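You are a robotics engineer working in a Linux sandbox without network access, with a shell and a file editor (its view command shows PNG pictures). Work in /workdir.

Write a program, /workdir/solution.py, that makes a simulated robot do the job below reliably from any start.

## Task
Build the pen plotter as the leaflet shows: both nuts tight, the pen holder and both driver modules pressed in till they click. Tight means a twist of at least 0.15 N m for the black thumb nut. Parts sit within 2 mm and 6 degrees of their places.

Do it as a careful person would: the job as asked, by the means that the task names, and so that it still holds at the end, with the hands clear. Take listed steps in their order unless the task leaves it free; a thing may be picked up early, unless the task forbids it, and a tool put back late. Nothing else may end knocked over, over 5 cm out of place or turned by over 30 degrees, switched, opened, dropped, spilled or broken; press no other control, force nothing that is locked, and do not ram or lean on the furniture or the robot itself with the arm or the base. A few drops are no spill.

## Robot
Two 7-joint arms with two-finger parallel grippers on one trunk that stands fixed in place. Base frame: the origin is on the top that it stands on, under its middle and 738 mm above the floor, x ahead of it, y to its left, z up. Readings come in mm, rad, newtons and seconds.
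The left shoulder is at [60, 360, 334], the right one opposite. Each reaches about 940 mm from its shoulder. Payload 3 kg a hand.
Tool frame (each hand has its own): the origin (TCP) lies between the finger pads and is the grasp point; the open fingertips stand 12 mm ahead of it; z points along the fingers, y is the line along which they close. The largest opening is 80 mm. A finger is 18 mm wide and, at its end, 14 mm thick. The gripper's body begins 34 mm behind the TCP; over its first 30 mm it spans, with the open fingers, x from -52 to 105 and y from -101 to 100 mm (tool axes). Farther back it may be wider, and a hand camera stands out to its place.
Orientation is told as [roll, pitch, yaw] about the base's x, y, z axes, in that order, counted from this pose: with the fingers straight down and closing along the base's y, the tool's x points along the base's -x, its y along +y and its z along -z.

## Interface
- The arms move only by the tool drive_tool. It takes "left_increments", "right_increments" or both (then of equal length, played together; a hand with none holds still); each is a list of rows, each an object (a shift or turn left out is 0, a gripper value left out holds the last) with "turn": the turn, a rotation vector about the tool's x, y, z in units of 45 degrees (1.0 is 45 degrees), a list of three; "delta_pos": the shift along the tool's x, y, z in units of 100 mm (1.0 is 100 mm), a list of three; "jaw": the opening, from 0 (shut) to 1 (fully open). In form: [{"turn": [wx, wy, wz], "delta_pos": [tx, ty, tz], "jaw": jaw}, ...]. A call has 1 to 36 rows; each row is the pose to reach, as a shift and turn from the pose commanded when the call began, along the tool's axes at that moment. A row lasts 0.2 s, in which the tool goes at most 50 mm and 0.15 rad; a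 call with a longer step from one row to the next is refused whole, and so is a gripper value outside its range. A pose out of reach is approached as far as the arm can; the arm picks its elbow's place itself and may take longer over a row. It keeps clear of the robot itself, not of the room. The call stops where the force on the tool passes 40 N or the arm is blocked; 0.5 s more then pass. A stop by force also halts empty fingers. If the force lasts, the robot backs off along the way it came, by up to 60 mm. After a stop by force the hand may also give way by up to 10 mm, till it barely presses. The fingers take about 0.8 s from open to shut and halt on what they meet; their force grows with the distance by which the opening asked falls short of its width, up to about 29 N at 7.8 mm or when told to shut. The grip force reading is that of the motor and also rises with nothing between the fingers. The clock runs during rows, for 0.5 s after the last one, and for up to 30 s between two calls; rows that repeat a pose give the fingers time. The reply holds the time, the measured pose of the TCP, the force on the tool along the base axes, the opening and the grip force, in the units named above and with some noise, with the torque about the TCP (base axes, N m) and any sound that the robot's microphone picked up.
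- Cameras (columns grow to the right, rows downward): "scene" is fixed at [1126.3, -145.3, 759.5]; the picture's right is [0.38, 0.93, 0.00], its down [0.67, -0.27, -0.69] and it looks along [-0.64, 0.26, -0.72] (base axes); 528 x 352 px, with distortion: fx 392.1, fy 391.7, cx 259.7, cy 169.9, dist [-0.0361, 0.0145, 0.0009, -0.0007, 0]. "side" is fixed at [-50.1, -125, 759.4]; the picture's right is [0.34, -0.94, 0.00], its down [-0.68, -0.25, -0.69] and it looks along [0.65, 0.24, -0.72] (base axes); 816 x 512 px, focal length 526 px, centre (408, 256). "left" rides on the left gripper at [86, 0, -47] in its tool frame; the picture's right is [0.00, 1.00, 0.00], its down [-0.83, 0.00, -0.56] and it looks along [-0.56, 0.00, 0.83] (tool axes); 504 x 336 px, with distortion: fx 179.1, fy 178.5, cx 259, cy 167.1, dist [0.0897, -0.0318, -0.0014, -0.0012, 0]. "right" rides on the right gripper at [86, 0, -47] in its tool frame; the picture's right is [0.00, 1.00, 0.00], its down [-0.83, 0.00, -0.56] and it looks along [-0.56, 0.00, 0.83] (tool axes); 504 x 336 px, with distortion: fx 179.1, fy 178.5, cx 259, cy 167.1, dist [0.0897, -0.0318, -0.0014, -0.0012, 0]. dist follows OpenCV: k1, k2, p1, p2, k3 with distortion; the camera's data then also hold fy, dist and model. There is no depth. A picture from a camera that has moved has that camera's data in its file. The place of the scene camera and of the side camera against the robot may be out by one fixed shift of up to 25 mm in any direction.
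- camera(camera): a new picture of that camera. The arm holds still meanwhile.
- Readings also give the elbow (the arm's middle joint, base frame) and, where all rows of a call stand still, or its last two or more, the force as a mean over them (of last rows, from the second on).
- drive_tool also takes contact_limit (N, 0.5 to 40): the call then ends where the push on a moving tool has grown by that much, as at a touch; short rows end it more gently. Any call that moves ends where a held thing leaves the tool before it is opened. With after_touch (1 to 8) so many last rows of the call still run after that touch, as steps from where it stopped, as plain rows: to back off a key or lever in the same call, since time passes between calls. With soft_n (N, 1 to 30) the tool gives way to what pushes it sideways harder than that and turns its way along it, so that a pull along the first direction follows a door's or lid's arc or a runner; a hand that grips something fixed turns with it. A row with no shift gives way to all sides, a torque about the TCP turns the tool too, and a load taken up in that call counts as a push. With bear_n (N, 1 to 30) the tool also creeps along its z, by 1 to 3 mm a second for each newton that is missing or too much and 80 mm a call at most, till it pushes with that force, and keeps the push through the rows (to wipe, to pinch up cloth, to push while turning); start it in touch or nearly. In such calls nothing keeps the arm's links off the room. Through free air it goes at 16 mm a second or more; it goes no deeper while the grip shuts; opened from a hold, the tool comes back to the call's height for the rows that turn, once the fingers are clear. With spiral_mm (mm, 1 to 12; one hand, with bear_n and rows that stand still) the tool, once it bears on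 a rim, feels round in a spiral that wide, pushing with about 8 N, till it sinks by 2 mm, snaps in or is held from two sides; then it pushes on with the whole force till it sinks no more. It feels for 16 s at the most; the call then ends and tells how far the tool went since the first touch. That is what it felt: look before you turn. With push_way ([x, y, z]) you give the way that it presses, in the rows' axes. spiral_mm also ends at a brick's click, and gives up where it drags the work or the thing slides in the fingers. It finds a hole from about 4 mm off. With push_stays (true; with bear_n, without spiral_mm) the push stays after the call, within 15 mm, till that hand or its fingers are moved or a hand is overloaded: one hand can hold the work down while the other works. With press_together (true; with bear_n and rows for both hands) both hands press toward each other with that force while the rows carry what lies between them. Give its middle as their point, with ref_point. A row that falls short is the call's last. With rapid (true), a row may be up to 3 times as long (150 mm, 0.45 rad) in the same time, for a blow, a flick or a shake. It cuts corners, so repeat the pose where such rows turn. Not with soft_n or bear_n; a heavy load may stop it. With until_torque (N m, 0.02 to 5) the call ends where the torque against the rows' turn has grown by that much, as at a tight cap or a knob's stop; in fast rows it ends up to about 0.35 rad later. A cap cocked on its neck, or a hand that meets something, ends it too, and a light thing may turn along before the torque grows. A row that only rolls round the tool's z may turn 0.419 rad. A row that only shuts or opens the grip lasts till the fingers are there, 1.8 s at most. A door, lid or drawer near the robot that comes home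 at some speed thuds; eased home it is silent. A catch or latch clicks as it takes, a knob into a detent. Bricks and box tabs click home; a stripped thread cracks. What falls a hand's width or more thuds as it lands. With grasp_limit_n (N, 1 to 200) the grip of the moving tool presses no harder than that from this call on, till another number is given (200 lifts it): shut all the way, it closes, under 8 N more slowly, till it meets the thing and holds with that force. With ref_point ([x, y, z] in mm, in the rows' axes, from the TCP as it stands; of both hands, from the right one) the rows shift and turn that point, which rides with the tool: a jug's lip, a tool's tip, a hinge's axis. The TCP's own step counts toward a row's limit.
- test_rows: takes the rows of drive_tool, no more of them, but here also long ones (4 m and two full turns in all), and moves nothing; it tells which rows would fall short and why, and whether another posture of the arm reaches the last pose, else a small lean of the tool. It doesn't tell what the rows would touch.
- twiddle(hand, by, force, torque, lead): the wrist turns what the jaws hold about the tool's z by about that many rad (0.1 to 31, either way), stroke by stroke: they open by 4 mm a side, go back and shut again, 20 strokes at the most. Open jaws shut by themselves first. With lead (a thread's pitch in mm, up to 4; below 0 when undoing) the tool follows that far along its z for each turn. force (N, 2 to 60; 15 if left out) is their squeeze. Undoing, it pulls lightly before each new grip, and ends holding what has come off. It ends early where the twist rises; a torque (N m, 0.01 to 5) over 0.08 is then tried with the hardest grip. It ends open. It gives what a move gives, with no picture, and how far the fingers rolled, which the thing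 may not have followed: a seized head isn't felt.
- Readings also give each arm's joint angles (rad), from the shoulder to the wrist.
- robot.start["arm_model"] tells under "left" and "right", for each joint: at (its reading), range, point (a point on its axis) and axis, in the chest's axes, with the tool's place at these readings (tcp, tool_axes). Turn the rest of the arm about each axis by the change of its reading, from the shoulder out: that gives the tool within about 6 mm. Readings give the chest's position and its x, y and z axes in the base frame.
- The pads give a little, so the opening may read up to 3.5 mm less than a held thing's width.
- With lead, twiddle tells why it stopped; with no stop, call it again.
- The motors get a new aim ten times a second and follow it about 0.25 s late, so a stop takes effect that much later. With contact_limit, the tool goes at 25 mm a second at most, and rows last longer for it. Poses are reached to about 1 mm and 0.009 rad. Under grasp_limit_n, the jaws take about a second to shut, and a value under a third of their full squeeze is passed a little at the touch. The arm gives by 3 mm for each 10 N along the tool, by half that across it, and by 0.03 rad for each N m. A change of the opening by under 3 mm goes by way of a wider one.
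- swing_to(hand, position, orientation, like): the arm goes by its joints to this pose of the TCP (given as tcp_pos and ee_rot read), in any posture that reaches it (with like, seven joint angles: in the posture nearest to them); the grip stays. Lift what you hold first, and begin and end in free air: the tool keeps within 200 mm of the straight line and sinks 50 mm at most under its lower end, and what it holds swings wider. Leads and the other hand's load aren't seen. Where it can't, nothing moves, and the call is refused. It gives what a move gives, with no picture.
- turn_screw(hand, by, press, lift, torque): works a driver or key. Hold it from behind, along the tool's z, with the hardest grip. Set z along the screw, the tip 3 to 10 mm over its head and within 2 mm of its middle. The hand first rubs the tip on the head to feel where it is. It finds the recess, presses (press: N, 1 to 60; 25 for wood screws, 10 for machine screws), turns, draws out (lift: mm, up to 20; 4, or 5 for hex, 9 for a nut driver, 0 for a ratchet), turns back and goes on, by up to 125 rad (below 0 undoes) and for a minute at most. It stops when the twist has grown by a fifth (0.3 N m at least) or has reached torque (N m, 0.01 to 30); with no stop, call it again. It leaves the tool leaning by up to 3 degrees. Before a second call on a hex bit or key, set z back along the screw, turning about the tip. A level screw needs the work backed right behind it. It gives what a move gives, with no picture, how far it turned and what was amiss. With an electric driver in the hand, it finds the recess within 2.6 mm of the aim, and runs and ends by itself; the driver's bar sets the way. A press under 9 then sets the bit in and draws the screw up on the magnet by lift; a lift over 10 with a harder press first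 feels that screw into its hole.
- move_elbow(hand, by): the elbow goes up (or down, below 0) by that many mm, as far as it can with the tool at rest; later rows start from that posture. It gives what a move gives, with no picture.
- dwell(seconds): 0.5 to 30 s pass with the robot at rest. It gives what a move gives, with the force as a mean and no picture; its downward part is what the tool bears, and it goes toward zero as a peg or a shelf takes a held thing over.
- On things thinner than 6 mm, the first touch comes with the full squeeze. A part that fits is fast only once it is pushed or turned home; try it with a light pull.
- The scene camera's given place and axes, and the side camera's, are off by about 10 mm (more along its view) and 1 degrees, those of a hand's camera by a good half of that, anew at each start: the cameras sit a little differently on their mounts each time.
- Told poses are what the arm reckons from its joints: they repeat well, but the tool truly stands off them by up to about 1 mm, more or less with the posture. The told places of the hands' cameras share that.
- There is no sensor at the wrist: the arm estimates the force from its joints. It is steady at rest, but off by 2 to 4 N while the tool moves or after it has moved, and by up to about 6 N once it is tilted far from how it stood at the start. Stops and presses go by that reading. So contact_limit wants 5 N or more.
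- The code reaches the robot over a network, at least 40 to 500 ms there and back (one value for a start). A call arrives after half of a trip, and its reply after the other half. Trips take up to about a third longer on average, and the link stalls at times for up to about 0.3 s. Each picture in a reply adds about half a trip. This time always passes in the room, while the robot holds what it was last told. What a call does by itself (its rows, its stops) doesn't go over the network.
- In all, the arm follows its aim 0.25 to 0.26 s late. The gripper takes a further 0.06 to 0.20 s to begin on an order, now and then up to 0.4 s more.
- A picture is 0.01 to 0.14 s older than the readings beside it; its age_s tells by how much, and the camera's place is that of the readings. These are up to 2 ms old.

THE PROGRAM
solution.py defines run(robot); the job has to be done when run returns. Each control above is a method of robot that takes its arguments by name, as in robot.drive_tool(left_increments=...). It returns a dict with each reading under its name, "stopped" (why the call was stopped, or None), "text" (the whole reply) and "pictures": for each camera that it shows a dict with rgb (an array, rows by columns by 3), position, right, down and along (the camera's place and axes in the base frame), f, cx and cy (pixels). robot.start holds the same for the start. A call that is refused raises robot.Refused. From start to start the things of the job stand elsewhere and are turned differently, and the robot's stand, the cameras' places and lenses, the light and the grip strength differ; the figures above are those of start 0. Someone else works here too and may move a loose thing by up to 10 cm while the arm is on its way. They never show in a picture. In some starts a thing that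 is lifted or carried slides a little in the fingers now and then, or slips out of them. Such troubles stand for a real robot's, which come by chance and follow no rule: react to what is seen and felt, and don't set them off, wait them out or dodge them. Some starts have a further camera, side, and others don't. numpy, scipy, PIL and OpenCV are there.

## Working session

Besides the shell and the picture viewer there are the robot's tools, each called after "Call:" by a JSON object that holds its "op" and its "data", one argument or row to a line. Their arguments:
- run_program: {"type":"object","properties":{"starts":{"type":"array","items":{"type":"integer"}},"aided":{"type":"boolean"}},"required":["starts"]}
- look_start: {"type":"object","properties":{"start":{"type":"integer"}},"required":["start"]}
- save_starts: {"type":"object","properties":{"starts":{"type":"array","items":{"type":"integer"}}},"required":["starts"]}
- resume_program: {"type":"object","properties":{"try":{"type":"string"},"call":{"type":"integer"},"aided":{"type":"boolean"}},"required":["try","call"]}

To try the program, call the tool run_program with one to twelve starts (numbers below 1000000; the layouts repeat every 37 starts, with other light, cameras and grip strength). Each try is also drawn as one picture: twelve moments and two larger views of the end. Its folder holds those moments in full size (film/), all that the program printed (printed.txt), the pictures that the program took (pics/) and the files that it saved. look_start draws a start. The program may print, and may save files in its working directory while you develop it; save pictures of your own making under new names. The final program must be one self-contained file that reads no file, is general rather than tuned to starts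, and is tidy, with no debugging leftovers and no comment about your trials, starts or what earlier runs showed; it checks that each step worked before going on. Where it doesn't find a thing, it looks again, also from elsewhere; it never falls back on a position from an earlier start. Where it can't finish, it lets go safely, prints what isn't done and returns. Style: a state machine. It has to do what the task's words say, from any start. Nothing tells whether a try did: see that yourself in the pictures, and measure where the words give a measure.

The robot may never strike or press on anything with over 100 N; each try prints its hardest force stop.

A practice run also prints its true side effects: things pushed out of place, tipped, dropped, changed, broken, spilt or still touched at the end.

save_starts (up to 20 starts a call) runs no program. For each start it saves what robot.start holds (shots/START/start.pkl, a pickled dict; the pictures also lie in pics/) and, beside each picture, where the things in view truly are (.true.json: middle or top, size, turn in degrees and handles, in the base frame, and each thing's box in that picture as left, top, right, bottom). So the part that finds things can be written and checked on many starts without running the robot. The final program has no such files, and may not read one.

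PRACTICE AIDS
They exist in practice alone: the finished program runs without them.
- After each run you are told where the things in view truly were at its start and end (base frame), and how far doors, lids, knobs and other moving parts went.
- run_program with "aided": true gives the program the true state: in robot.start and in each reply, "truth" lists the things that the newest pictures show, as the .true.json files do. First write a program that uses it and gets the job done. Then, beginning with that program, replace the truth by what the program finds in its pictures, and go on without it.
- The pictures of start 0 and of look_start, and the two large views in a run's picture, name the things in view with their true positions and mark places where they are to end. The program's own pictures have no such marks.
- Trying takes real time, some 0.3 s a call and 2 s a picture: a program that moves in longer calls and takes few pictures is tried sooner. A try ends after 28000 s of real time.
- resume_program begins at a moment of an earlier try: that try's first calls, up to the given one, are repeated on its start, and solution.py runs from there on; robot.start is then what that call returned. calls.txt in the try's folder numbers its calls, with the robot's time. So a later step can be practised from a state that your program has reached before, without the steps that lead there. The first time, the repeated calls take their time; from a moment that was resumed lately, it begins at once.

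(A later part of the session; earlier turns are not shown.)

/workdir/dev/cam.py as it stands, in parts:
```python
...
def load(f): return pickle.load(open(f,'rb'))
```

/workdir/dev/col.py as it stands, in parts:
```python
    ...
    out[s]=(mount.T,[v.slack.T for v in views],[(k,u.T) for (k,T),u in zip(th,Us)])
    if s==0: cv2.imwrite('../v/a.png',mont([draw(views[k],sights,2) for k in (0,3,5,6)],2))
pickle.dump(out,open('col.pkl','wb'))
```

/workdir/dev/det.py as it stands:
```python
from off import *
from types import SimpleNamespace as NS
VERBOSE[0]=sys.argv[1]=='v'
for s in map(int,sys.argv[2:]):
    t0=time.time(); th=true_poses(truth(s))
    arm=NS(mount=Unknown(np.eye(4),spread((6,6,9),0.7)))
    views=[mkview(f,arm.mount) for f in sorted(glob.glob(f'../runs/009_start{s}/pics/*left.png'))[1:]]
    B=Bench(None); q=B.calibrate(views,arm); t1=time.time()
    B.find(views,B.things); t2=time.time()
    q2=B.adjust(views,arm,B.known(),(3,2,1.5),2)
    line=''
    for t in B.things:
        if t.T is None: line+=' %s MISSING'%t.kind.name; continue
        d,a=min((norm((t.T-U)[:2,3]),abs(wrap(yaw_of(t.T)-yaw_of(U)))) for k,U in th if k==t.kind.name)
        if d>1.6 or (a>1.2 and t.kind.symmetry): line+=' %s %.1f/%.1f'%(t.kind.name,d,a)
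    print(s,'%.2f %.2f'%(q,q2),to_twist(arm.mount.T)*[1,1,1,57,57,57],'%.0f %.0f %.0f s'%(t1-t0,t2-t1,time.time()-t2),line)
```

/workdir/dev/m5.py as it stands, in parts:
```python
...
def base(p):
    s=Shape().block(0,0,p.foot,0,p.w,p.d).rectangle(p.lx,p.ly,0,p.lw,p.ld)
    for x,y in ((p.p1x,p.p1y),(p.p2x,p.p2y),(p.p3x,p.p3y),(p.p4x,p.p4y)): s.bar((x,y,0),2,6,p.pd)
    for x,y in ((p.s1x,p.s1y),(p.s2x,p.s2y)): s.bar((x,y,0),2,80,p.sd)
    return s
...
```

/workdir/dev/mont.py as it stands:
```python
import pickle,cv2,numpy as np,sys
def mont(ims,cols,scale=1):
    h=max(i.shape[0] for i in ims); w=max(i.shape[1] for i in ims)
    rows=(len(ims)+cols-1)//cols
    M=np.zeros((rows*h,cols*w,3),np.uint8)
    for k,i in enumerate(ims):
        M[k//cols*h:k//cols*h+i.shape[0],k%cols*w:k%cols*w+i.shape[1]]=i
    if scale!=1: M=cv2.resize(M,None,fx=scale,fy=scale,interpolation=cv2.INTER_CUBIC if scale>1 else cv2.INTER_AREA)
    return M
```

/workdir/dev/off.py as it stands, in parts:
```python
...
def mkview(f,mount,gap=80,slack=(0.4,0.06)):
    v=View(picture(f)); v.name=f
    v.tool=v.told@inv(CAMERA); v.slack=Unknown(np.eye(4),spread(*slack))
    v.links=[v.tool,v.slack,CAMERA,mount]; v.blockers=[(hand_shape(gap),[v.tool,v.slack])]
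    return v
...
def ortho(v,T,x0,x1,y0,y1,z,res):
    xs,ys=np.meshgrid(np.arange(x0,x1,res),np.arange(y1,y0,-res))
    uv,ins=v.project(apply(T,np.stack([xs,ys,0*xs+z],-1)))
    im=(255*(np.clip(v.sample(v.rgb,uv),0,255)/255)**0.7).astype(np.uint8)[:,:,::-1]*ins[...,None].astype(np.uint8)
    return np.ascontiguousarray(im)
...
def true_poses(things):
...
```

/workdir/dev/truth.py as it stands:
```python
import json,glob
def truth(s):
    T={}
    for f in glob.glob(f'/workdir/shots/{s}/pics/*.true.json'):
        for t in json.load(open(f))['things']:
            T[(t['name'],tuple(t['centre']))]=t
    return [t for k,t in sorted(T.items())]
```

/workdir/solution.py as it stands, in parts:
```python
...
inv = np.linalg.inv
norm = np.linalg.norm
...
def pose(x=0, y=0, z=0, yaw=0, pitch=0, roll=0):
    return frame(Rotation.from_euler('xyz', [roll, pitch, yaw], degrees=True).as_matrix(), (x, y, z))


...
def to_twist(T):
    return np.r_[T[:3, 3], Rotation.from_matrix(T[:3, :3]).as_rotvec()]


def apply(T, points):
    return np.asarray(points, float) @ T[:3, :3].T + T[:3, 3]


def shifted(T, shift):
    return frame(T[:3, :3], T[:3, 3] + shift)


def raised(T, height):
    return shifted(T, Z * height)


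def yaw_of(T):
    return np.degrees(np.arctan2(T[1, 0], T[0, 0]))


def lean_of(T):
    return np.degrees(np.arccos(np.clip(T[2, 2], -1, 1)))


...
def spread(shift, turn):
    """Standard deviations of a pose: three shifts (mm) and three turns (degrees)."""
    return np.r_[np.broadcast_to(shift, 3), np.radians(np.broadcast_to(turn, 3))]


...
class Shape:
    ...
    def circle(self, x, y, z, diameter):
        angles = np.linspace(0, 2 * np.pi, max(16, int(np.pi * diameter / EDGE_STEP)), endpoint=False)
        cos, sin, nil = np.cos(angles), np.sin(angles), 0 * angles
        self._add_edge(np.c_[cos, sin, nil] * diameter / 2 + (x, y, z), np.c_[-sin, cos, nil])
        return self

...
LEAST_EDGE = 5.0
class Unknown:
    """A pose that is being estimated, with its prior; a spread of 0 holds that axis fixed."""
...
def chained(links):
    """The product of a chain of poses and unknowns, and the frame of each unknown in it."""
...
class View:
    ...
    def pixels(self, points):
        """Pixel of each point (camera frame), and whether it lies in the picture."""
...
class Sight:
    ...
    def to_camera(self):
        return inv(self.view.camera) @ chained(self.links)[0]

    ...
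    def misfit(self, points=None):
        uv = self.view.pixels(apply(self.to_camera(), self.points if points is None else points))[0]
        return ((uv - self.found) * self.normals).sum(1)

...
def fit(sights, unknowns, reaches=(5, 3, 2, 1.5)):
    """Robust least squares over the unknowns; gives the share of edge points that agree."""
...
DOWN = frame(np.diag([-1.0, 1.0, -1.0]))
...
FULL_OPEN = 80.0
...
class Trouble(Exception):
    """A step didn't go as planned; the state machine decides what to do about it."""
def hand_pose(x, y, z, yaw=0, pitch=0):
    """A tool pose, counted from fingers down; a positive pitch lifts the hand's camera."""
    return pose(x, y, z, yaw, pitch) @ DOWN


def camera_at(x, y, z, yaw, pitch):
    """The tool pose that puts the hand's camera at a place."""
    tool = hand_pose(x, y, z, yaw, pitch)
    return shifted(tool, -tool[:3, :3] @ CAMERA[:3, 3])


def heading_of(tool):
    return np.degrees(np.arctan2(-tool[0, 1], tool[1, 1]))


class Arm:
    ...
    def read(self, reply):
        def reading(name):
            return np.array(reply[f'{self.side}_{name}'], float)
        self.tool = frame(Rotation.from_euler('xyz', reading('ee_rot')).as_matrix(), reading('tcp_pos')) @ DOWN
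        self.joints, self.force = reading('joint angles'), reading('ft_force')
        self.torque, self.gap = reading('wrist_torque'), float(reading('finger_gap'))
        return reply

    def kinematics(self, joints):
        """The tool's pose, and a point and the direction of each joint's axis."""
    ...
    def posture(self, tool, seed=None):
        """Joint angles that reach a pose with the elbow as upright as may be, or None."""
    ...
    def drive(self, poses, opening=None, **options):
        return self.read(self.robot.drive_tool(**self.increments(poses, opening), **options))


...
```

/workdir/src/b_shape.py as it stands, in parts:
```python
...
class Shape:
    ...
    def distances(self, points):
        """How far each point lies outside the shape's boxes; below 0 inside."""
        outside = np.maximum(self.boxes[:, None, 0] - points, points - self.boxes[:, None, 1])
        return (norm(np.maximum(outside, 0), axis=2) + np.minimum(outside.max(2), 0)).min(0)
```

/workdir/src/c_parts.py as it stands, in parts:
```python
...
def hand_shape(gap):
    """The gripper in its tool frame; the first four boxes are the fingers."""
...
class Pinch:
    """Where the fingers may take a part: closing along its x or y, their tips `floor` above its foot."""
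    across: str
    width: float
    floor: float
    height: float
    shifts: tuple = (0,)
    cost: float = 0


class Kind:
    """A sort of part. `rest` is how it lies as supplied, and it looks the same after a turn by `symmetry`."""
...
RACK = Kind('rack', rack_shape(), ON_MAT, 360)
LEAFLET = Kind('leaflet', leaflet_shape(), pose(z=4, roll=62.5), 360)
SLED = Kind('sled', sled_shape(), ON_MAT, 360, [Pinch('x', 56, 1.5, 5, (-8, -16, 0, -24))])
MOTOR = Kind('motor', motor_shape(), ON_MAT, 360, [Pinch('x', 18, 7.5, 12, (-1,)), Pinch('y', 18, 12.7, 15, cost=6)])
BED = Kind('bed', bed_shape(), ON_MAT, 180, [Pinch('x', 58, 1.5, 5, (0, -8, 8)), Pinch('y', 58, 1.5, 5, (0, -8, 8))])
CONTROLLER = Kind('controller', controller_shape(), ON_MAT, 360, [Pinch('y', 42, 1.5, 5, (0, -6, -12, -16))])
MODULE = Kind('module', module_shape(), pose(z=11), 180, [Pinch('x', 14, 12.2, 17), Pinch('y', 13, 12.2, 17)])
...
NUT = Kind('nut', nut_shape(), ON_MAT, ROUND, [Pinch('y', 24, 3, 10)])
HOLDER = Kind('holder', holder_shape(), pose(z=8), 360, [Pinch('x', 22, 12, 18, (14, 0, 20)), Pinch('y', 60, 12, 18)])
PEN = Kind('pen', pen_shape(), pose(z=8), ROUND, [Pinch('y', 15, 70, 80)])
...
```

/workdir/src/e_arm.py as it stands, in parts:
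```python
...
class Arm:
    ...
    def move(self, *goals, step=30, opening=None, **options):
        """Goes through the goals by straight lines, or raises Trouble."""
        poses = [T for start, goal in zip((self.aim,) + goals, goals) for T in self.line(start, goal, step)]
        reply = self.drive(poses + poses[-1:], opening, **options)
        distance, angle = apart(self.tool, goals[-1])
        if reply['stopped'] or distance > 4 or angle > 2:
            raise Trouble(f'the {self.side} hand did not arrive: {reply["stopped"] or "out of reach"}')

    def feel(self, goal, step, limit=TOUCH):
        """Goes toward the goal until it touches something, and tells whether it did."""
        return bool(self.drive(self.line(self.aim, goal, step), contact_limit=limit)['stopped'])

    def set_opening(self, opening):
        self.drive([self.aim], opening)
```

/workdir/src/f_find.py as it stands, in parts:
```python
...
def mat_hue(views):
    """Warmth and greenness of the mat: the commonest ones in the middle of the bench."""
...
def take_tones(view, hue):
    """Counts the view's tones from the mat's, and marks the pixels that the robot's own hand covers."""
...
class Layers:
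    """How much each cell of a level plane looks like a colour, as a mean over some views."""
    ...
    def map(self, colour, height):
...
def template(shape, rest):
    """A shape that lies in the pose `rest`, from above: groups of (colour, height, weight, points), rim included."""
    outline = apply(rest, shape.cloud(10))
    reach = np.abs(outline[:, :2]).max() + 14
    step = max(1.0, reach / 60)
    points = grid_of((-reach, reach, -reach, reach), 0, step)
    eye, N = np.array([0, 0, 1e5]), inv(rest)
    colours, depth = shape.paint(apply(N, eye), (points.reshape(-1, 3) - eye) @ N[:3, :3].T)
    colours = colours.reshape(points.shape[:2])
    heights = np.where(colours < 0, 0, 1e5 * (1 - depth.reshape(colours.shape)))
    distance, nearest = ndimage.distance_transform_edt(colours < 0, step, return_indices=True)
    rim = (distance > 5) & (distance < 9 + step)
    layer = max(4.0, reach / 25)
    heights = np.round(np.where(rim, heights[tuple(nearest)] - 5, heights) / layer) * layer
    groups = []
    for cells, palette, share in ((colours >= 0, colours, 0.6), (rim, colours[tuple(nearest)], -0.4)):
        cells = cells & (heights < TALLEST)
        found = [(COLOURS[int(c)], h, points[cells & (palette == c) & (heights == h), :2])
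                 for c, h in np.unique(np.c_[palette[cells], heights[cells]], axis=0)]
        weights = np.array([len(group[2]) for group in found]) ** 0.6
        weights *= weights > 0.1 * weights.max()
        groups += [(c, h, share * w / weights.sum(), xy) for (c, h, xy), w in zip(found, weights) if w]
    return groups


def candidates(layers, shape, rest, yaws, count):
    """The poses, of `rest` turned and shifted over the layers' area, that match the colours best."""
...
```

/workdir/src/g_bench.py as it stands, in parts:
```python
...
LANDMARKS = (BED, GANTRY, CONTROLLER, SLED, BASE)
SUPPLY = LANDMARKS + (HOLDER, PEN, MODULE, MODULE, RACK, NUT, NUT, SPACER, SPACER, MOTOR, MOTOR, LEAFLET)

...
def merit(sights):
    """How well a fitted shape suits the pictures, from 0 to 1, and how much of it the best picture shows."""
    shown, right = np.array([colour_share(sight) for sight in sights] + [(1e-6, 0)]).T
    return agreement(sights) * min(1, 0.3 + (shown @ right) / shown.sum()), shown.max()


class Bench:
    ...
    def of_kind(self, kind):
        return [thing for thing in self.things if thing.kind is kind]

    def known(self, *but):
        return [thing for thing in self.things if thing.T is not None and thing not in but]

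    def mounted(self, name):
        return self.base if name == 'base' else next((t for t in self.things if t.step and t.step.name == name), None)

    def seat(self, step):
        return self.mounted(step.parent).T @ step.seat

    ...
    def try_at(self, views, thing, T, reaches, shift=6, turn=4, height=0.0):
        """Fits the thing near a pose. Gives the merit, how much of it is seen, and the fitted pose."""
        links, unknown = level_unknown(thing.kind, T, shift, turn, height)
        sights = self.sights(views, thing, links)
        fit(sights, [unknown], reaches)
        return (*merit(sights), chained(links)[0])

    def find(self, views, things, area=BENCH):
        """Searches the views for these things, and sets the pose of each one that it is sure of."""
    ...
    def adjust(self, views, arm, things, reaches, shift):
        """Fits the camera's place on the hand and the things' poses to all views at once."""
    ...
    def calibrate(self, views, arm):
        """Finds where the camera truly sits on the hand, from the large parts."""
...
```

```bash
cd /workdir && python3 - <<'E'
s=open('src/f_find.py').read()
s=s.replace("""    return groups

""","""    for (start, axis, length, *_), colour in zip(shape.bars, shape.bar_colours):
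        if length > 0.5 * np.ptp(outline, axis=0).max() and abs(rest[2, axis]) > 0.9:
            cores = apply(rest, start + np.outer((0.3, 0.6, 0.9), length * np.eye(3)[axis]))
            groups += [(colour, round(core[2]), 0.1, core[None, :2]) for core in cores]
    total = sum(abs(group[2]) for group in groups)
    return [(colour, height, weight / total, xy) for colour, height, weight, xy in groups]

""",1)
open('src/f_find.py','w').write(s)
E
cat > src/h_plan.py <<'E'
# ----------------------------------------------------------------------------
# Planning: grips and ways that keep the arm clear of everything on the bench
# ----------------------------------------------------------------------------

PLAY = 12
PITCHES = (0, 10, -10, 18, -18, 26, -26, 34)
ARM_RADIUS = 60
CARRY_HEIGHT = 112


@dataclass
class Plan:
    """How a part is moved: the tool's pose in the part's frame, and the part's pose at both ends."""
    arm: Arm
    pinch: Pinch
    grip: np.ndarray
    source_turn: float
    target_turn: float
    cost: float


def grips_of(kind, pitches=PITCHES):
    """All grips on a kind of part as (cost, pinch, the tool's pose in the part's frame), the handiest first."""
    grips = []
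    for pinch, pitch in itertools.product(kind.pinches, pitches):
        headings = (0,) if kind.symmetry == ROUND else (90, -90) if pinch.across == 'x' else (0, 180)
        for (rank, shift), heading in itertools.product(enumerate(pinch.shifts), headings):
            angle = np.radians(pitch)
            height = pinch.floor + 12 * np.cos(angle) + 9.5 * abs(np.sin(angle))
            tool = hand_pose(*(shift * (Y if pinch.across == 'x' else X)[:2]), pinch.height, heading, pitch)
            tool = tool @ pose(z=(pinch.height - height) / np.cos(angle))
            grips.append((pinch.cost + 1.5 * rank + abs(pitch) * (0.4 if pitch > 0 else 0.6), pinch, tool))
    return sorted(grips, key=lambda grip: grip[0])


def hand_clearance(tool, hand, cloud):
    """How far the hand stands off the bench top and the points of the cloud."""
    points = apply(inv(tool), cloud[norm(cloud - apply(tool, (20, 0, -70)), axis=1) < 175])
    low, high = hand.boxes[:, 0], hand.boxes[:, 1]
    lowest = tool[2, 3] + np.minimum(low * tool[2, :3], high * tool[2, :3]).sum(1).min()
    return min(lowest - MAT_TOP, hand.distances(points).min() if len(points) else np.inf)


def arm_clearance(arm, joints, cloud):
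    """How far the wrist and the forearm stand off the points of the cloud."""
    tool, points, _ = arm.kinematics(joints)
    corners = [apply(tool, (0, 0, -175)), apply(tool, (0, 0, -240)), points[5], points[3]]
    cloud = cloud[cloud[:, 2] > min(corner[2] for corner in corners) - ARM_RADIUS - 30]
    least = np.inf
    for a, b in zip(corners, corners[1:]):
        share = np.clip((cloud - a) @ (b - a) / ((b - a) @ (b - a)), 0, 1)
        least = min(least, norm(cloud - a - np.outer(share, b - a), axis=1).min(initial=np.inf))
    return least - ARM_RADIUS


def stance_cost(arm, tool, width, cloud, rise):
    """What speaks against coming straight down to this pose with the fingers open round `width`."""
    hand = hand_shape(min(FULL_OPEN, width + PLAY))
    hand.boxes[0, 1, 1], hand.boxes[2, 0, 1] = -width / 2, width / 2
    if hand_clearance(tool, hand, cloud) < 0.7:
        return np.inf
    room = min(hand_clearance(raised(tool, lift), hand, cloud) for lift in (6, 22, 38, 54, 70, 86))
    joints = arm.posture(tool) if room > 2.5 else None
    if joints is None or arm.posture(raised(tool, rise), joints) is None or arm_clearance(arm, joints, cloud) < 12:
        return np.inf
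    to_limits = np.minimum(joints - arm.limits[:, 0], arm.limits[:, 1] - joints).min()
    return 2.5 * max(0, 7 - room) + 20 * max(0, 0.3 - to_limits) + 0.01 * abs(heading_of(tool) + 20)


def best_stance(arm, kind, T, pinch, grip, cloud):
    """The least cost of holding a part in the pose T by a grip, and the turn of a round part that gives it."""
    turns = np.arange(0, 360, 15) - yaw_of(T) if kind.symmetry == ROUND else (0,)
    rise = max(40, CARRY_HEIGHT - T[2, 3])
    return min((stance_cost(arm, T @ pose(yaw=turn) @ grip, pinch.width, cloud, rise), turn) for turn in turns)


def plan_transfer(arms, thing, target, cloud, pitches=PITCHES):
    """The best plan that takes a thing from where it lies to the target, or None."""
    best = None
    for (handicap, arm), (cost, pinch, grip) in itertools.product(arms, grips_of(thing.kind, pitches)):
        cost += handicap
        turns = []
        for T in (thing.T, target):
            if cost < (best.cost if best else np.inf):
                extra, turn = best_stance(arm, thing.kind, T, pinch, grip, cloud)
                cost += extra
                turns.append(turn)
        if cost < (best.cost if best else np.inf):
            best = Plan(arm, pinch, grip, *turns, cost)
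    return best


def way(arm, goal, cloud, floor):
    """Corners of a way from the hand's pose up, across and down to the goal, with the TCP above `floor`."""
    hand = hand_shape(FULL_OPEN)
    for height in np.arange(max(floor, goal[2, 3]), 430, 30):
        ends = [raised(T, height - T[2, 3]) for T in (arm.aim, goal)]
        if arm.aim[2, 3] > height and hand_clearance(ends[0], hand, cloud) < 15:
            continue
        ends[0] = max(ends[0], arm.aim, key=lambda T: T[2, 3])
        for corners in (ends, [ends[0], outward(arm, *ends), ends[1]]):
            poses = [T for a, b in zip(corners, corners[1:]) for T in arm.line(a, b, 30)]
            if all(hand_clearance(T, hand, cloud) > 8 for T in poses[:-1]) and reachable(arm, poses, cloud):
                return corners + [goal]
    raise Trouble(f'the {arm.side} hand finds no clear way')


def outward(arm, start, goal):
    """A pose between two others, at a comfortable distance from the shoulder."""
    poses = arm.line(start, goal, 30)
    middle = poses[len(poses) // 2]
    offset = (middle[:3, 3] - arm.shoulder) * (1, 1, 0)
    return shifted(middle, offset * (480 / norm(offset) - 1))


def reachable(arm, poses, cloud):
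    joints = None
    for T in poses[::-3][::-1]:
        joints = arm.posture(T, joints)
        if joints is None or arm_clearance(arm, joints, cloud) < 10:
            return False
    return True


E
cat > src/i_job.py <<'E'
# ----------------------------------------------------------------------------
# The job, as a state machine: each state is a method that gives the next one
# ----------------------------------------------------------------------------

PARKED = {'left': hand_pose(450, 430, 400), 'right': hand_pose(450, -480, 330)}
SURVEY = [(650, 110, 270, 0, 0), (720, 170, 260, -90, 10), (520, 200, 260, -90, 10), (330, 190, 260, -90, 10),
          (420, 110, 260, -170, 10), (330, 100, 260, -5, 10), (520, 90, 280, 85, 15)]


class Job:
    def __init__(self, robot):
        self.robot = robot
        self.left, self.right = Arm(robot, 'left'), Arm(robot, 'right')
        self.bench = Bench(robot)
        self.step = self.part = self.plan = self.hold = None

    @property
    def arm(self):
        return self.plan.arm

    def run(self):
        state = self.survey
        while state:
            log('==', state.__name__, self.step and self.step.name)
            checkpoint(self, state)
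            state = state()

    def survey(self):
        left, bench = self.left, self.bench
        self.right.move(PARKED['right'], step=45)
        left.move(raised(left.aim, 380 - left.aim[2, 3]), hand_pose(600, 150, 380), step=45)
        views = []
        for place in SURVEY:
            left.move(camera_at(*place), step=45)
            views.append(bench.view(left))
        log('calibrated', bench.calibrate(views, left))
        bench.find(views, bench.things)
        log('adjusted', bench.adjust(views, left, bench.known(), (3, 2, 1.5), 2))
        return self.choose

    def choose(self):
        bench = self.bench
        self.step = next((step for step in STEPS if not bench.mounted(step.name)), None)
        if self.step is None:
            return self.finish
        plans = []
        for part in bench.of_kind(self.step.kind):
            if part.step is None:
                pitches = (0,) if self.step.fastening == 'screw' else PITCHES
                plan = plan_transfer([(0, self.left)], part, bench.seat(self.step), bench.cloud(part), pitches)
                if plan:
                    bias = norm(part.middle - bench.of_kind(PEN)[0].middle) if part.kind is MODULE else 0
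                    plans.append((plan.cost + bias, part, plan))
        if not plans:
            log('no plan')
            return None
        _, self.part, self.plan = min(plans, key=lambda entry: entry[0])
        log('plan', self.plan.cost, self.plan.pinch, self.plan.grip[:3, 3], heading_of(self.plan.grip), lean_of(self.plan.grip @ DOWN), self.plan.source_turn, self.plan.target_turn)
        return self.approach

    def travel(self, arm, goal, floor, step=35, **options):
        arm.move(*way(arm, goal, self.bench.cloud(arm.load), floor), step=step, **options)

    def grasp_pose(self):
        return self.part.T @ pose(yaw=self.plan.source_turn) @ self.plan.grip

    def measure(self, thing, views):
        quality, shown, T = self.bench.try_at(views, thing, thing.T, (5, 3, 2, 1.5), 4, 3, 0.5)
        log('  measure', thing.kind.name, '%.2f %.2f' % (quality, shown), to_twist(inv(thing.T) @ T) * [1, 1, 1, 57, 57, 57])
        if quality < SURE:
            return False
        thing.T = T
        return True

    def approach(self):
        arm, part = self.arm, self.part
        opening = min(FULL_OPEN, self.plan.pinch.width + PLAY)
        hover = raised(self.grasp_pose(), max(40, CARRY_HEIGHT - part.T[2, 3] - self.plan.pinch.floor))
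        self.travel(arm, hover, CARRY_HEIGHT + 15, opening=FULL_OPEN)
        view = self.bench.view(arm)
        if not self.measure(part, [view]):
            self.bench.find([view], [part])
            return self.choose
        above = max(15, part.kind.cloud[:, 2].max() - self.plan.pinch.floor + 8)
        arm.move(raised(self.grasp_pose(), above), step=20)
        view = self.bench.view(arm)
        if not self.measure(part, [view]):
            arm.move(hover)
            return self.approach
        arm.move(raised(self.grasp_pose(), above), opening=opening)
        return self.grasp

    def grasp(self):
        arm, part = self.arm, self.part
        if arm.feel(self.grasp_pose(), 4):
            raise Trouble('the fingers met something on their way down')
        arm.set_opening(0)
        self.hold = inv(arm.tool) @ part.T @ pose(yaw=self.plan.source_turn)
        self.hold[1, 3] = inv(self.plan.grip)[1, 3]
        arm.load = part
        self.look_at_load(self.bench.view(arm), 0.3)
        arm.move(raised(arm.aim, 22), step=6)
        self.look_at_load(self.bench.view(arm), 0.3)
        return self.carry

    def look_at_load(self, view, slide):
        part = self.part
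        slip = Unknown(np.eye(4), spread((1.5, 0.5, slide), (1, 2, 0 if part.kind.symmetry == ROUND else 1.5)))
        sights = self.bench.sights([view], part, [view.tool, slip, self.hold])
        fit(sights, [slip], (4, 3, 2, 1.5))
        log('  load', '%.2f %.2f' % merit(sights), to_twist(slip.T) * [1, 1, 1, 57, 57, 57], slip.error * [1, 1, 1, 57, 57, 57])
        keep_picture(view, sights)
        self.hold = slip.T @ self.hold
        part.T = view.tool @ self.hold

    def look_at_plotter(self, view):
        bench = self.bench
        whole = Unknown(pose(*bench.base.T[:3, 3]), spread((3, 3, 1), (0.15, 0.15, 1)))
        things = [thing for thing in bench.things if thing.step or thing is bench.base]
        chains, unknowns, sights = [], [whole], []
        for thing in things:
            own = Unknown(np.eye(4), spread((0.4, 0.4, 0.2), (0.1, 0.1, 0 if thing.kind.symmetry == ROUND else 0.3)))
            chains.append([whole, inv(whole.T) @ thing.T, own])
            unknowns += [own] * (thing is not bench.base)
            sights += bench.sights([view], thing, chains[-1])
        quality = fit(sights, unknowns, (4, 3, 2, 1.5))
        log('  plotter %.2f' % quality, to_twist(inv(whole.prior) @ whole.T) * [1, 1, 1, 57, 57, 57])
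        keep_picture(view, sights)
        for thing, links in zip(things, chains):
            thing.T = chained(links)[0]

    def seated_tool(self):
        return self.bench.seat(self.step) @ pose(yaw=self.plan.target_turn) @ inv(self.hold)

    def carry(self):
        arm = self.arm
        hang = arm.tool[2, 3] - (arm.tool @ self.hold)[2, 3]
        self.travel(arm, raised(self.seated_tool(), self.step.stroke + 14), CARRY_HEIGHT + hang + 8, step=25)
        return self.align

    def align(self):
        arm = self.arm
        for above in (4, 2.5):
            view = self.bench.view(arm)
            self.look_at_load(view, 0.3)
            self.look_at_plotter(view)
            arm.move(raised(self.seated_tool(), self.step.stroke + above), step=6)
        return self.insert

    def insert(self):
        arm, step = self.arm, self.step
        seated = self.seated_tool()
        for depth, pace in ((max(-2, step.stroke - 9), 1.2), (-2, 3)):
            touched = arm.feel(raised(seated, depth), pace)
            log('  inserted', touched, (arm.tool - seated)[:3, 3])
            if touched or depth == -2:
                break
        self.bench.view(arm)
        if arm.tool[2, 3] - seated[2, 3] > 1.5 or step.fastening == 'click':
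            force = 25 if step.fastening == 'click' else 10
            arm.drive([arm.aim] * 8, bear_n=force, spiral_mm=3, push_way=list(-arm.tool[2, :3]))
            log('  spiral', (arm.tool - seated)[:3, 3])
            self.bench.view(arm)
        if step.fastening == 'screw':
            for _ in range(3):
                reply = arm.read(self.robot.twiddle(hand=arm.side, by=20, lead=1.0, torque=0.25))
                log('  twiddle', (arm.tool - seated)[:3, 3])
                self.bench.view(arm)
        return self.release

    def release(self):
        arm, part = self.arm, self.part
        arm.set_opening(min(FULL_OPEN, self.plan.pinch.width + PLAY))
        arm.load, part.step, part.T = None, self.step, self.bench.seat(self.step)
        arm.move(raised(arm.aim, 30), step=10)
        view = self.bench.view(arm)
        self.look_at_plotter(view)
        quality, shown, T = self.bench.try_at([view], part, part.T, (5, 3, 2, 1.5), 1, 2, 3)
        log('  seated', '%.2f %.2f' % (quality, shown), to_twist(inv(self.bench.seat(self.step)) @ T) * [1, 1, 1, 57, 57, 57])
        return self.choose

    def finish(self):
        self.left.move(raised(self.left.aim, 80))
        return None


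def run(robot):
    Job(robot).run()
E
cat > dev/hooks.py <<'E'


import os as _os, time as _time, pickle as _pickle, traceback as _tb, types as _types, sys as _sys
np.set_printoptions(precision=2, suppress=True, linewidth=200)
_LOG = open('log.txt', 'w')
_SPY = []
def log(*a):
    print(*a, file=_LOG, flush=True)
def keep_picture(view, sights):
    if not hasattr(view, 'drawn'):
        view.drawn = cv2.resize((255 * (view.rgb / 255) ** 0.7).astype(np.uint8)[:, :, ::-1], None, fx=3, fy=3, interpolation=cv2.INTER_CUBIC)
        view.number = _SPY[0].n
    for s in sights:
        if s.view is view and len(s.points):
            for (x, y), m, st in zip(view.pixels(apply(s.to_camera(), s.points))[0], s.misfit(), s.strength):
                cv2.circle(view.drawn, (int(((x + .5) * 3 - .5) * 16), int(((y + .5) * 3 - .5) * 16)), 13, (0, 255, 0) if abs(m) < 0.8 and st > LEAST_EDGE else (0, 0, 255), -1, cv2.LINE_AA, 4)
    cv2.imwrite('fit%03d.jpg' % view.number, view.drawn[::-1, ::-1], [cv2.IMWRITE_JPEG_QUALITY, 90])
def _pack(o, job, seen):
    if isinstance(o, Kind): return ('K', o.name)
    if isinstance(o, Step): return ('S', o.name)
    if isinstance(o, Spy): return ('R',)
    if isinstance(o, Shape) or isinstance(o, View): return ('V', None)
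    if isinstance(o, _types.MethodType): return ('M', o.__name__)
    if isinstance(o, (list, tuple, set)): return ('L', type(o).__name__, [_pack(x, job, seen) for x in o])
    if isinstance(o, dict): return ('D', type(o).__name__, [(_pack(k, job, seen), _pack(v, job, seen)) for k, v in o.items()])
    if type(o).__name__ in globals() and hasattr(o, '__dict__') and isinstance(globals()[type(o).__name__], type):
        if id(o) in seen: return ('I', id(o))
        seen.add(id(o)); return ('O', id(o), type(o).__name__, {k: _pack(v, job, seen) for k, v in o.__dict__.items()})
    return ('V', o)
def _unpack(p, job, made):
    t = p[0]
    if t == 'K': return next(k for k in SUPPLY if k.name == p[1])
    if t == 'S': return next(k for k in STEPS if k.name == p[1])
    if t == 'R': return job.robot
    if t == 'M': return getattr(job, p[1])
    if t == 'L': return {'list': list, 'tuple': tuple, 'set': set}[p[1]](_unpack(x, job, made) for x in p[2])
    if t == 'D':
        import collections
        return {'dict': dict, 'Counter': collections.Counter}[p[1]]({_unpack(k, job, made): _unpack(v, job, made) for k, v in p[2]})
    if t == 'I': return made[p[1]]
    if t == 'O':
        o = made[p[1]] = job if p[2] == 'Job' else object.__new__(globals()[p[2]])
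        for k, v in p[3].items(): o.__dict__[k] = _unpack(v, job, made)
        return o
    return p[1]
def checkpoint(job, state):
    _os.makedirs('ck', exist_ok=True)
    _pickle.dump((state.__name__, _pack(job, job, set())), open('ck/%03d_%s.pkl' % (_SPY[0].n, state.__name__), 'wb'))
class Spy:
    def __init__(self, robot):
        self.robot, self.start, self.Refused = robot, robot.start, robot.Refused
        self.n, self.t0, self.truth = 0, _time.time(), {}
        self.tape = open('tape.pkl', 'wb')
        self.keep('start', {}, robot.start)
        _SPY[:] = [self]
    def keep(self, name, kw, rep):
        slim = rep
        if isinstance(rep, dict):
            slim = dict(rep)
            slim['pictures'] = {c: {k: v for k, v in p.items() if k != 'rgb'} for c, p in rep.get('pictures', {}).items()}
            for t in rep.get('truth') or []:
                key = (tuple(t['centre']), t['yaw'], t['tilt'])
                if key not in self.truth.setdefault(t['name'], set()):
                    if self.n: log('     TRUE', t['name'], t['centre'], t['yaw'], t['tilt'], t['foot_top_z'])
                    self.truth[t['name']].add(key)
        _pickle.dump((name, kw, slim), self.tape); self.tape.flush()
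    def __getattr__(self, name):
        def call(**kw):
            self.n += 1
            brief = ' '.join('%s=%s' % (k.replace('_increments', ''), len(v) if k.endswith('increments') else np.round(v, 2).tolist() if isinstance(v, (list, float)) else v) for k, v in kw.items())
            try:
                rep = getattr(self.robot, name)(**kw)
            except self.Refused as e:
                log('  #%d %s %s REFUSED %s' % (self.n, name, brief, e)); self.keep(name, kw, str(e)); raise
            side = kw.get('hand') or ('right' if 'right_increments' in kw else 'left')
            extra = [l for l in rep['text'].split('\n') if not l.startswith(('left_', 'right_', 'chest', 'time', 'left joints', 'right joints', 'taken', 'truth'))]
            if name == 'camera':
                log('  #%d camera %s' % (self.n, kw['camera']))
            elif side + '_tcp_pos' in rep:
                log('  #%d t=%.0f %s' % (self.n, rep['time'], brief if name == 'drive_tool' else name + ' ' + brief), np.array(rep[side + '_tcp_pos']), np.degrees(rep[side + '_ee_rot']).round(1), 'F', np.array(rep[side + '_ft_force']), 'gap', rep[side + '_finger_gap'], *extra)
            else:
                log('  #%d %s' % (self.n, name), *extra)
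            self.keep(name, kw, rep)
            return rep
        return call
_run = run
def run(robot):
    spy = Spy(robot)
    try:
        if RESUME:
            name, packed = _pickle.load(open(RESUME, 'rb'))
            spy.n = int(_os.path.basename(RESUME)[:3])
            spy.start = _pickle.load(open('/workdir/shots/0/start.pkl', 'rb'))
            job = Job(spy); _unpack(packed, job, {})
            job.survey, first = getattr(job, name), job.survey
            state = job.survey; del job.survey
            job.run(state) if 'state' in job.run.__code__.co_varnames[:2] else None
        else:
            _run(spy)
    except Exception:
        log(_tb.format_exc()); print(_tb.format_exc()[-400:])
    log('real time %.0f' % (_time.time() - spy.t0))
E
python3 - <<'E'
s=open('/workdir/dev/hooks.py').read()
s=s.replace("""            job.survey, first = getattr(job, name), job.survey
            state = job.survey; del job.survey
            job.run(state) if 'state' in job.run.__code__.co_varnames[:2] else None
""","""            job.state = getattr(job, name)
            job.run()
""")
open('/workdir/dev/hooks.py','w').write(s)
s=open('/workdir/src/i_job.py').read()
s=s.replace("""        state = self.survey
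        while state:
            log('==', state.__name__, self.step and self.step.name)
            checkpoint(self, state)
            state = state()
""","""        while self.state:
            log('==', self.state.__name__, self.step and self.step.name)
            checkpoint(self, self.state)
            self.state = self.state()
""").replace("self.plan = self.hold = None\n","self.plan = self.hold = None\n        self.state = self.survey\n")
open('/workdir/src/i_job.py','w').write(s)
E
cat > build.sh <<'E'
#!/bin/bash
# usage: build.sh [checkpoint]  -> development build
cd /workdir; cat src/*.py dev/hooks.py > solution.py; echo "RESUME = '$1'" >> solution.py; python3 -m py_compile solution.py
E
chmod +x build.sh; ./build.sh; cd dev; cat > pl.py <<'E'
from off import *
from types import SimpleNamespace as NS
KIND={k.name:k for k in SUPPLY}
for s in map(int,sys.argv[1:]):
    t0=time.time(); robot=NS(start=pickle.load(open(f'../shots/{s}/start.pkl','rb')))
    J=Job(robot); B=J.bench
    for k,T in true_poses(truth(s)):
        t=next(t for t in B.things if t.kind.name==k and t.T is None); t.T=T
    line=''
    for step in STEPS:
        J.plan=None
        if J.choose() is None:
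            line+=' [%s NO]'%step.name; part=next(t for t in B.of_kind(step.kind) if not t.step)
        else:
            part=J.part; p=J.plan; line+=' %s %.0f:%s%.0f/%.0f'%(step.kind.name[:3],p.cost,p.pinch.across,heading_of(p.grip),np.degrees(np.arcsin(p.grip[2,0])))
        part.T=B.seat(step); part.step=step
    print(s,'%.0fs'%(time.time()-t0),line)
E
python3 pl.py 0 1 2 3 4 5 & python3 det.py q 1 7 9 13; wait
```

```text
0 13s  [sled NO] mot 10:y-0/10 bed 0:y-0/0 [controller NO] mod 6:x90/10 mod 0:y-0/0 spa 3:y-0/0 spa 7:y-0/10 gan 0:y-0/0 nut 0:y-0/0 [right nut NO] mot 3:x-90/0 hol 12:y-0/-18 pen 0:y-0/0
1 17s  sle 18:x-90/26 mot 10:y-0/10 bed 0:y-0/0 con 8:y-0/-10 mod 5:x90/0 mod 0:y-0/0 spa 7:y-0/10 spa 8:y-0/10 gan 0:y-0/0 nut 0:y-0/0 [right nut NO] mot 12:x-90/18 hol 12:y-0/-18 pen 0:y-0/0
2 15s  sle 18:x-90/26 mot 10:y-0/10 bed 0:y-0/0 con 8:y-0/-10 mod 6:x90/0 mod 0:y-0/0 spa 1:y-0/0 spa 10:y-0/10 gan 0:y-0/0 nut 0:y-0/0 [right nut NO] mot 3:x-90/0 hol 12:y-0/-18 pen 0:y-0/0
3 31s  sle 30:x-90/34 mot 10:y-0/10 bed 0:y-0/0 con 8:y-0/-10 mod 5:x90/0 mod 0:y-0/0 spa 7:y-0/10 spa 10:y-0/10 gan 0:y-0/0 nut 0:y-0/0 [right nut NO] mot 3:x-90/0 hol 12:y-0/-18 pen 0:y-0/0
4 30s  sle 10:x-90/10 mot 10:y-0/10 bed 1:y-0/0 con 8:y-0/-10 mod 6:x90/10 mod 0:y-0/0 spa 5:y-0/10 spa 6:y-0/0 gan 0:y-0/0 [left nut NO] [right nut NO] mot 5:x90/0 hol 12:y-0/-18 pen 0:y-0/0
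5 27s  [sled NO] mot 14:y-0/10 bed 5:x-90/10 con 8:y-0/-10 mod 6:x90/10 mod 0:y-0/0 spa 1:y-0/0 spa 10:y-0/10 gan 1:y-0/0 nut 0:y-0/0 [right nut NO] mot 12:x-90/18 hol 16:x90/34 pen 0:y-0/0
1 0.89 0.92 [ 2.66  3.56 -2.9  -0.13 -0.04 -0.19] 7 18 2 s  pen MISSING module 0.6/1.6 module 0.8/4.1 leaflet 3.7/0.2
7 0.95 0.95 [  2.53  -1.01 -12.3    0.48  -0.09  -0.55] 8 24 5 s  pen MISSING module 1.1/1.6 module 1.2/2.8 leaflet 2.8/0.0
9 0.93 0.93 [ 2.16  6.14 -8.2  -0.07 -0.07 -0.52] 14 35 5 s  pen MISSING module 1.2/3.4 module 0.9/3.7 leaflet 3.1/0.1
13 0.89 0.93 [-2.07 -3.19 -5.24  0.36  0.09 -0.29] 11 29 2 s  bed 1.9/0.0 pen MISSING spacer 2.2/29.0 spacer 1.9/16.0 motor 1.8/0.1 leaflet 4.1/0.3
```

```bash
cd /workdir/dev && cat > q.py <<'E'
from off import *
out=pickle.load(open('col.pkl','rb')); s=7
M,slack,th=out[s]; mount=Unknown(M,spread(1,1))
views=[mkview(f,mount) for f in sorted(glob.glob(f'../runs/009_start{s}/pics/*left.png'))[1:]]
hue=mat_hue(views)
for v in views: take_tones(v,hue)
T=[T for k,T in th if k=='pen'][0]; print(T[:3,3])
for g in template(PEN.shape,PEN.rest): print(g[0],g[1],round(g[2],2),len(g[3]))
L=Layers(views,(T[0,3]-50,T[0,3]+50,T[1,3]-50,T[1,3]+50),2.0)
print([(sc,U[:3,3]) for sc,U in candidates(L,PEN.shape,PEN.rest,[0],3)])
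ims=[cv2.resize(((L.map('blue',h)+1)*127).astype(np.uint8),None,fx=5,fy=5,interpolation=0)[...,None].repeat(3,2) for h in (40,60,80,100,104)]
cv2.imwrite('../v/a.png',mont(ims+[ortho(v,T,-50,50,-50,50,94,0.4) for v in views],6))
E
python3 q.py
```

```text
[797.27 237.84   8.  ]
blue 100.0 0.26 104
blue 104.0 0.2 64
blue 96.0 -0.31 435
blue 32 0.08 1
blue 49 0.08 1
blue 66 0.08 1
[(np.float32(0.59011674), array([797.27, 237.84,   8.  ])), (np.float32(0.07540153), array([821.27, 263.84,   8.  ]))]
```

View /workdir/v/a.png

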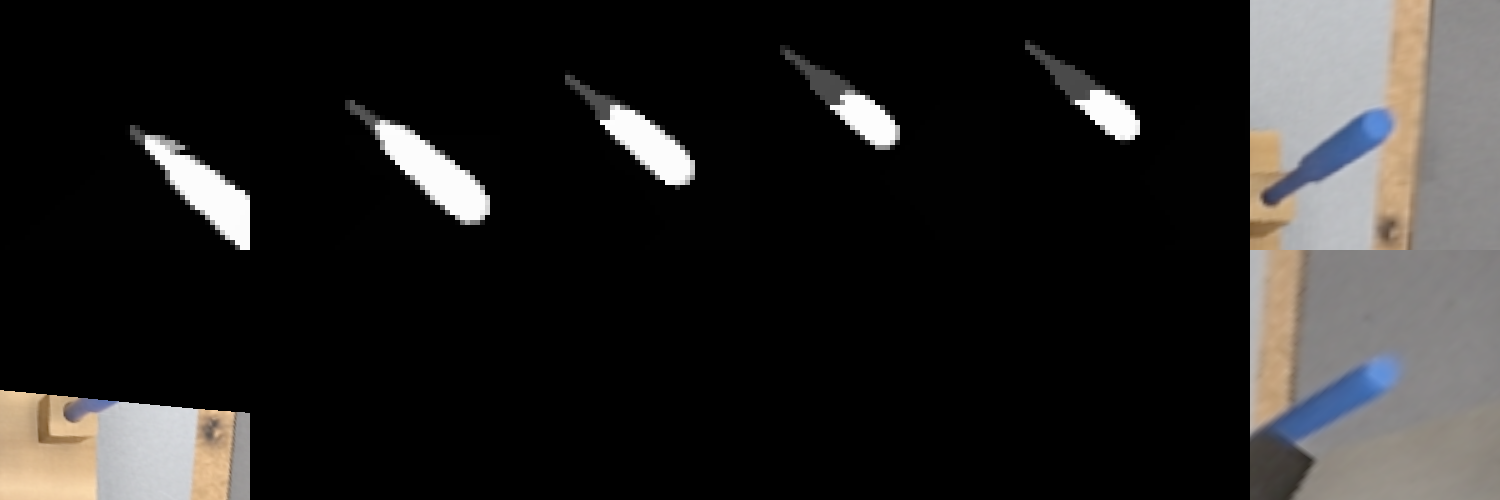

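```bash
cd /workdir && python3 - <<'E'
s=open('src/g_bench.py').read()
s=s.replace("(HOLDER, PEN, MODULE, MODULE, RACK, NUT","(HOLDER, MODULE, MODULE, RACK, PEN, NUT")
open('src/g_bench.py','w').write(s)
s=open('src/c_parts.py').read()
s=s.replace("""    cost: float = 0

""","""    cost: float = 0
    centre: tuple = (0, 0)

""",1)
s=s.replace("[Pinch('x', 56, 1.5, 5, (-8, -16, 0, -24))]","[Pinch('x', 56, 1.5, 5, (-8, -16, 0, -24)),\n                                                Pinch('y', 40, 12, 17, cost=3, centre=(-6, -18))]")
s=s.replace("[Pinch('y', 42, 1.5, 5, (0, -6, -12, -16))]","[\n    Pinch('y', 42, 1.5, 5, (0, -6, -12, -16)), Pinch('x', 58, 1.5, 5, (0, -6, 6))]")
open('src/c_parts.py','w').write(s)
s=open('src/h_plan.py').read()
s=s.replace("""            tool = hand_pose(*(shift * (Y if pinch.across == 'x' else X)[:2]), pinch.height, heading, pitch)
""","""            x, y = pinch.centre + shift * (Y if pinch.across == 'x' else X)[:2]
            tool = hand_pose(x, y, pinch.height, heading, pitch)
""").replace("PLAY = 12","PLAY = 10")
open('src/h_plan.py','w').write(s)
E
./build.sh; cd dev; export OMP_NUM_THREADS=1 OPENBLAS_NUM_THREADS=1; python3 pl.py 0 1 2 3 4 5 6 7 8 9 10 11 & python3 det.py q 1 7 9 13; wait
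```

```text
1 0.89 0.92 [ 2.64  3.57 -2.92 -0.13 -0.04 -0.19] 9 31 2 s  module 0.6/1.6 module 0.8/4.1 leaflet 3.7/0.2
7 0.95 0.95 [  2.5   -1.02 -12.31   0.48  -0.08  -0.55] 8 27 2 s  module 1.1/1.5 module 1.2/2.8 leaflet 2.9/0.0
9 0.93 0.93 [ 2.13  6.14 -8.2  -0.07 -0.07 -0.52] 8 28 2 s  module 1.1/3.4 module 0.9/3.8 leaflet 3.1/0.1
13 0.89 0.93 [-2.07 -3.21 -5.26  0.36  0.09 -0.29] 9 29 2 s  bed 1.9/0.0 spacer 2.2/29.0 spacer 1.9/16.0 motor 1.8/0.1 leaflet 4.1/0.3
0 22s  sle 14:y-0/26 mot 10:y-0/10 bed 0:y-0/0 [controller NO] mod 6:x90/10 mod 0:y-0/0 spa 3:y-0/0 spa 7:y-0/10 gan 0:y-0/0 nut 0:y-0/0 [right nut NO] mot 3:x-90/0 hol 12:y-0/-18 pen 0:y-0/0
1 26s  sle 6:y-0/0 mot 10:y-0/10 bed 0:y-0/0 con 8:y-0/-10 mod 5:x90/0 mod 0:y-0/0 spa 7:y-0/10 spa 8:y-0/10 gan 0:y-0/0 nut 0:y-0/0 [right nut NO] mot 12:x-90/18 hol 12:y-0/-18 pen 0:y-0/0
2 20s  sle 6:y-0/0 mot 10:y-0/10 bed 0:y-0/0 con 8:y-0/-10 mod 6:x90/0 mod 0:y-0/0 spa 1:y-0/0 spa 10:y-0/10 gan 0:y-0/0 nut 0:y-0/0 [right nut NO] mot 3:x-90/0 hol 12:y-0/-18 pen 0:y-0/0
3 24s  sle 6:y-0/0 mot 10:y-0/10 bed 0:y-0/0 con 8:y-0/-10 mod 5:x90/0 mod 0:y-0/0 spa 7:y-0/10 spa 10:y-0/10 gan 0:y-0/0 nut 0:y-0/0 [right nut NO] mot 3:x-90/0 hol 12:y-0/-18 pen 0:y-0/0
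4 24s  sle 8:y-0/10 mot 10:y-0/10 bed 1:y-0/0 con 8:y-0/-10 mod 6:x90/10 mod 0:y-0/0 spa 5:y-0/10 spa 6:y-0/0 gan 0:y-0/0 [left nut NO] [right nut NO] mot 5:x90/0 hol 12:y-0/-18 pen 0:y-0/0
5 29s  sle 28:y180/-18 mot 14:y-0/10 bed 5:x-90/10 con 8:y-0/-10 mod 6:x90/10 mod 0:y-0/0 spa 1:y-0/0 spa 10:y-0/10 gan 1:y-0/0 nut 0:y-0/0 [right nut NO] mot 12:x-90/18 hol 16:x90/34 pen 0:y-0/0
6 21s  sle 6:y-0/0 mot 10:y-0/10 bed 1:y-0/0 con 8:y-0/-10 mod 7:x90/10 mod 1:y-0/0 spa 7:y-0/10 spa 8:y-0/10 gan 1:y-0/0 [left nut NO] [right nut NO] mot 8:x-90/10 hol 13:x90/26 pen 0:y-0/0
7 17s  sle 6:y-0/0 mot 12:x90/18 bed 0:y-0/0 con 8:y180/10 mod 7:x90/10 mod 1:y-0/0 spa 5:y-0/10 spa 9:y-0/10 gan 0:y-0/0 [left nut NO] [right nut NO] mot 4:x90/0 hol 17:y180/26 pen 0:y-0/0
8 28s  sle 4:y-0/0 mot 9:x90/18 bed 1:y-0/0 con 8:y-0/-10 mod 6:x90/10 mod 0:y-0/0 spa 6:y-0/10 spa 8:y-0/-10 gan 1:y-0/0 nut 0:y-0/0 [right nut NO] mot 9:x-90/10 [pen holder NO] pen 0:y-0/0
9 18s  sle 5:y-0/0 mot 13:y-0/10 bed 0:y-0/0 con 8:y-0/-10 mod 6:x90/10 mod 0:y-0/0 spa 4:y-0/0 spa 8:y-0/10 gan 0:y-0/0 nut 0:y-0/0 [right nut NO] mot 2:x-90/0 hol 13:x90/26 pen 0:y-0/0
10 19s  sle 10:y-0/10 mot 10:y-0/10 bed 0:y-0/0 con 8:y-0/-10 mod 3:x90/0 mod 0:y-0/0 spa 7:y-0/10 spa 7:y-0/10 gan 0:y-0/0 [left nut NO] [right nut NO] mot 4:x90/0 hol 12:x90/26 pen 0:y-0/0
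11 21s  sle 6:y-0/0 mot 9:x90/18 bed 0:y-0/0 con 8:y-0/-10 mod 2:x90/0 mod 4:y180/0 spa 5:y-0/10 spa 9:y-0/-10 gan 0:y-0/0 [left nut NO] [right nut NO] mot 2:x90/0 hol 12:y-0/-18 pen 0:y-0/0
```

Call:
{"op": "run_program", "data": {
  "starts": [1],
  "aided": true
}}

```text
start 1: the program did not end by itself; ended at 35021 s after 30294 calls; force stops 0; side effects: none; picture: runs/010_start1/film.png
truly, at the start (base frame, mm): plotter base middle [522.0, 168.0, 51.0], turned -10.0 degrees; bed sled middle [344.0, 190.0, 16.0], turned 12.0 degrees; paper bed middle [342.0, 53.0, 7.0], turned 6.0 degrees; plotter gantry middle [537.0, -44.0, 12.0], turned -10.0 degrees; sled motor middle [384.0, -35.0, 11.0], turned 17.0 degrees; spacer tube middle [238.0, 156.0, 34.0], turned -7.0 degrees; sled motor middle [191.0, 95.0, 11.0], turned 4.0 degrees; spacer tube middle [269.0, 209.0, 34.0], turned -35.0 degrees; controller board middle [714.0, -26.0, 10.0], turned 33.0 degrees; plotter pen middle [782.0, 221.0, 56.0], turned -2.0 degrees; black thumb nut middle [714.0, 65.0, 10.0], turned 19.0 degrees; black thumb nut middle [778.0, -72.0, 10.0], turned -1.0 degrees; driver module middle [727.0, 131.0, 22.0], turned -2.0 degrees; driver module middle [775.0, 129.0, 22.0], turned -2.0 degrees; pen holder middle [730.0, 225.0, 20.0], turned -2.0 degrees; pen plotter leaflet middle [480.0, 438.0, 135.0], turned -9.0 degrees
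truly, at the end (base frame, mm): plotter base middle [520.0, 168.0, 51.0], turned -10.0 degrees; bed sled middle [520.0, 168.0, 32.0], turned -9.0 degrees; paper bed middle [342.0, 53.0, 7.0], turned 6.0 degrees; plotter gantry middle [537.0, -44.0, 12.0], turned -10.0 degrees; sled motor middle [538.0, 188.0, 35.0], turned -9.0 degrees; spacer tube middle [238.0, 156.0, 34.0], turned -7.0 degrees; sled motor middle [191.0, 95.0, 11.0], turned 4.0 degrees; spacer tube middle [269.0, 209.0, 34.0], turned -35.0 degrees; controller board middle [714.0, -26.0, 10.0], turned 33.0 degrees; plotter pen middle [782.0, 221.0, 56.0], turned -2.0 degrees; black thumb nut middle [714.0, 65.0, 10.0], turned 19.0 degrees; black thumb nut middle [778.0, -72.0, 10.0], turned -1.0 degrees; driver module middle [727.0, 131.0, 22.0], turned -2.0 degrees; driver module middle [775.0, 129.0, 22.0], turned -2.0 degrees; pen holder middle [730.0, 225.0, 20.0], turned -2.0 degrees; pen plotter leaflet middle [480.0, 438.0, 135.0], turned -9.0 degrees
```

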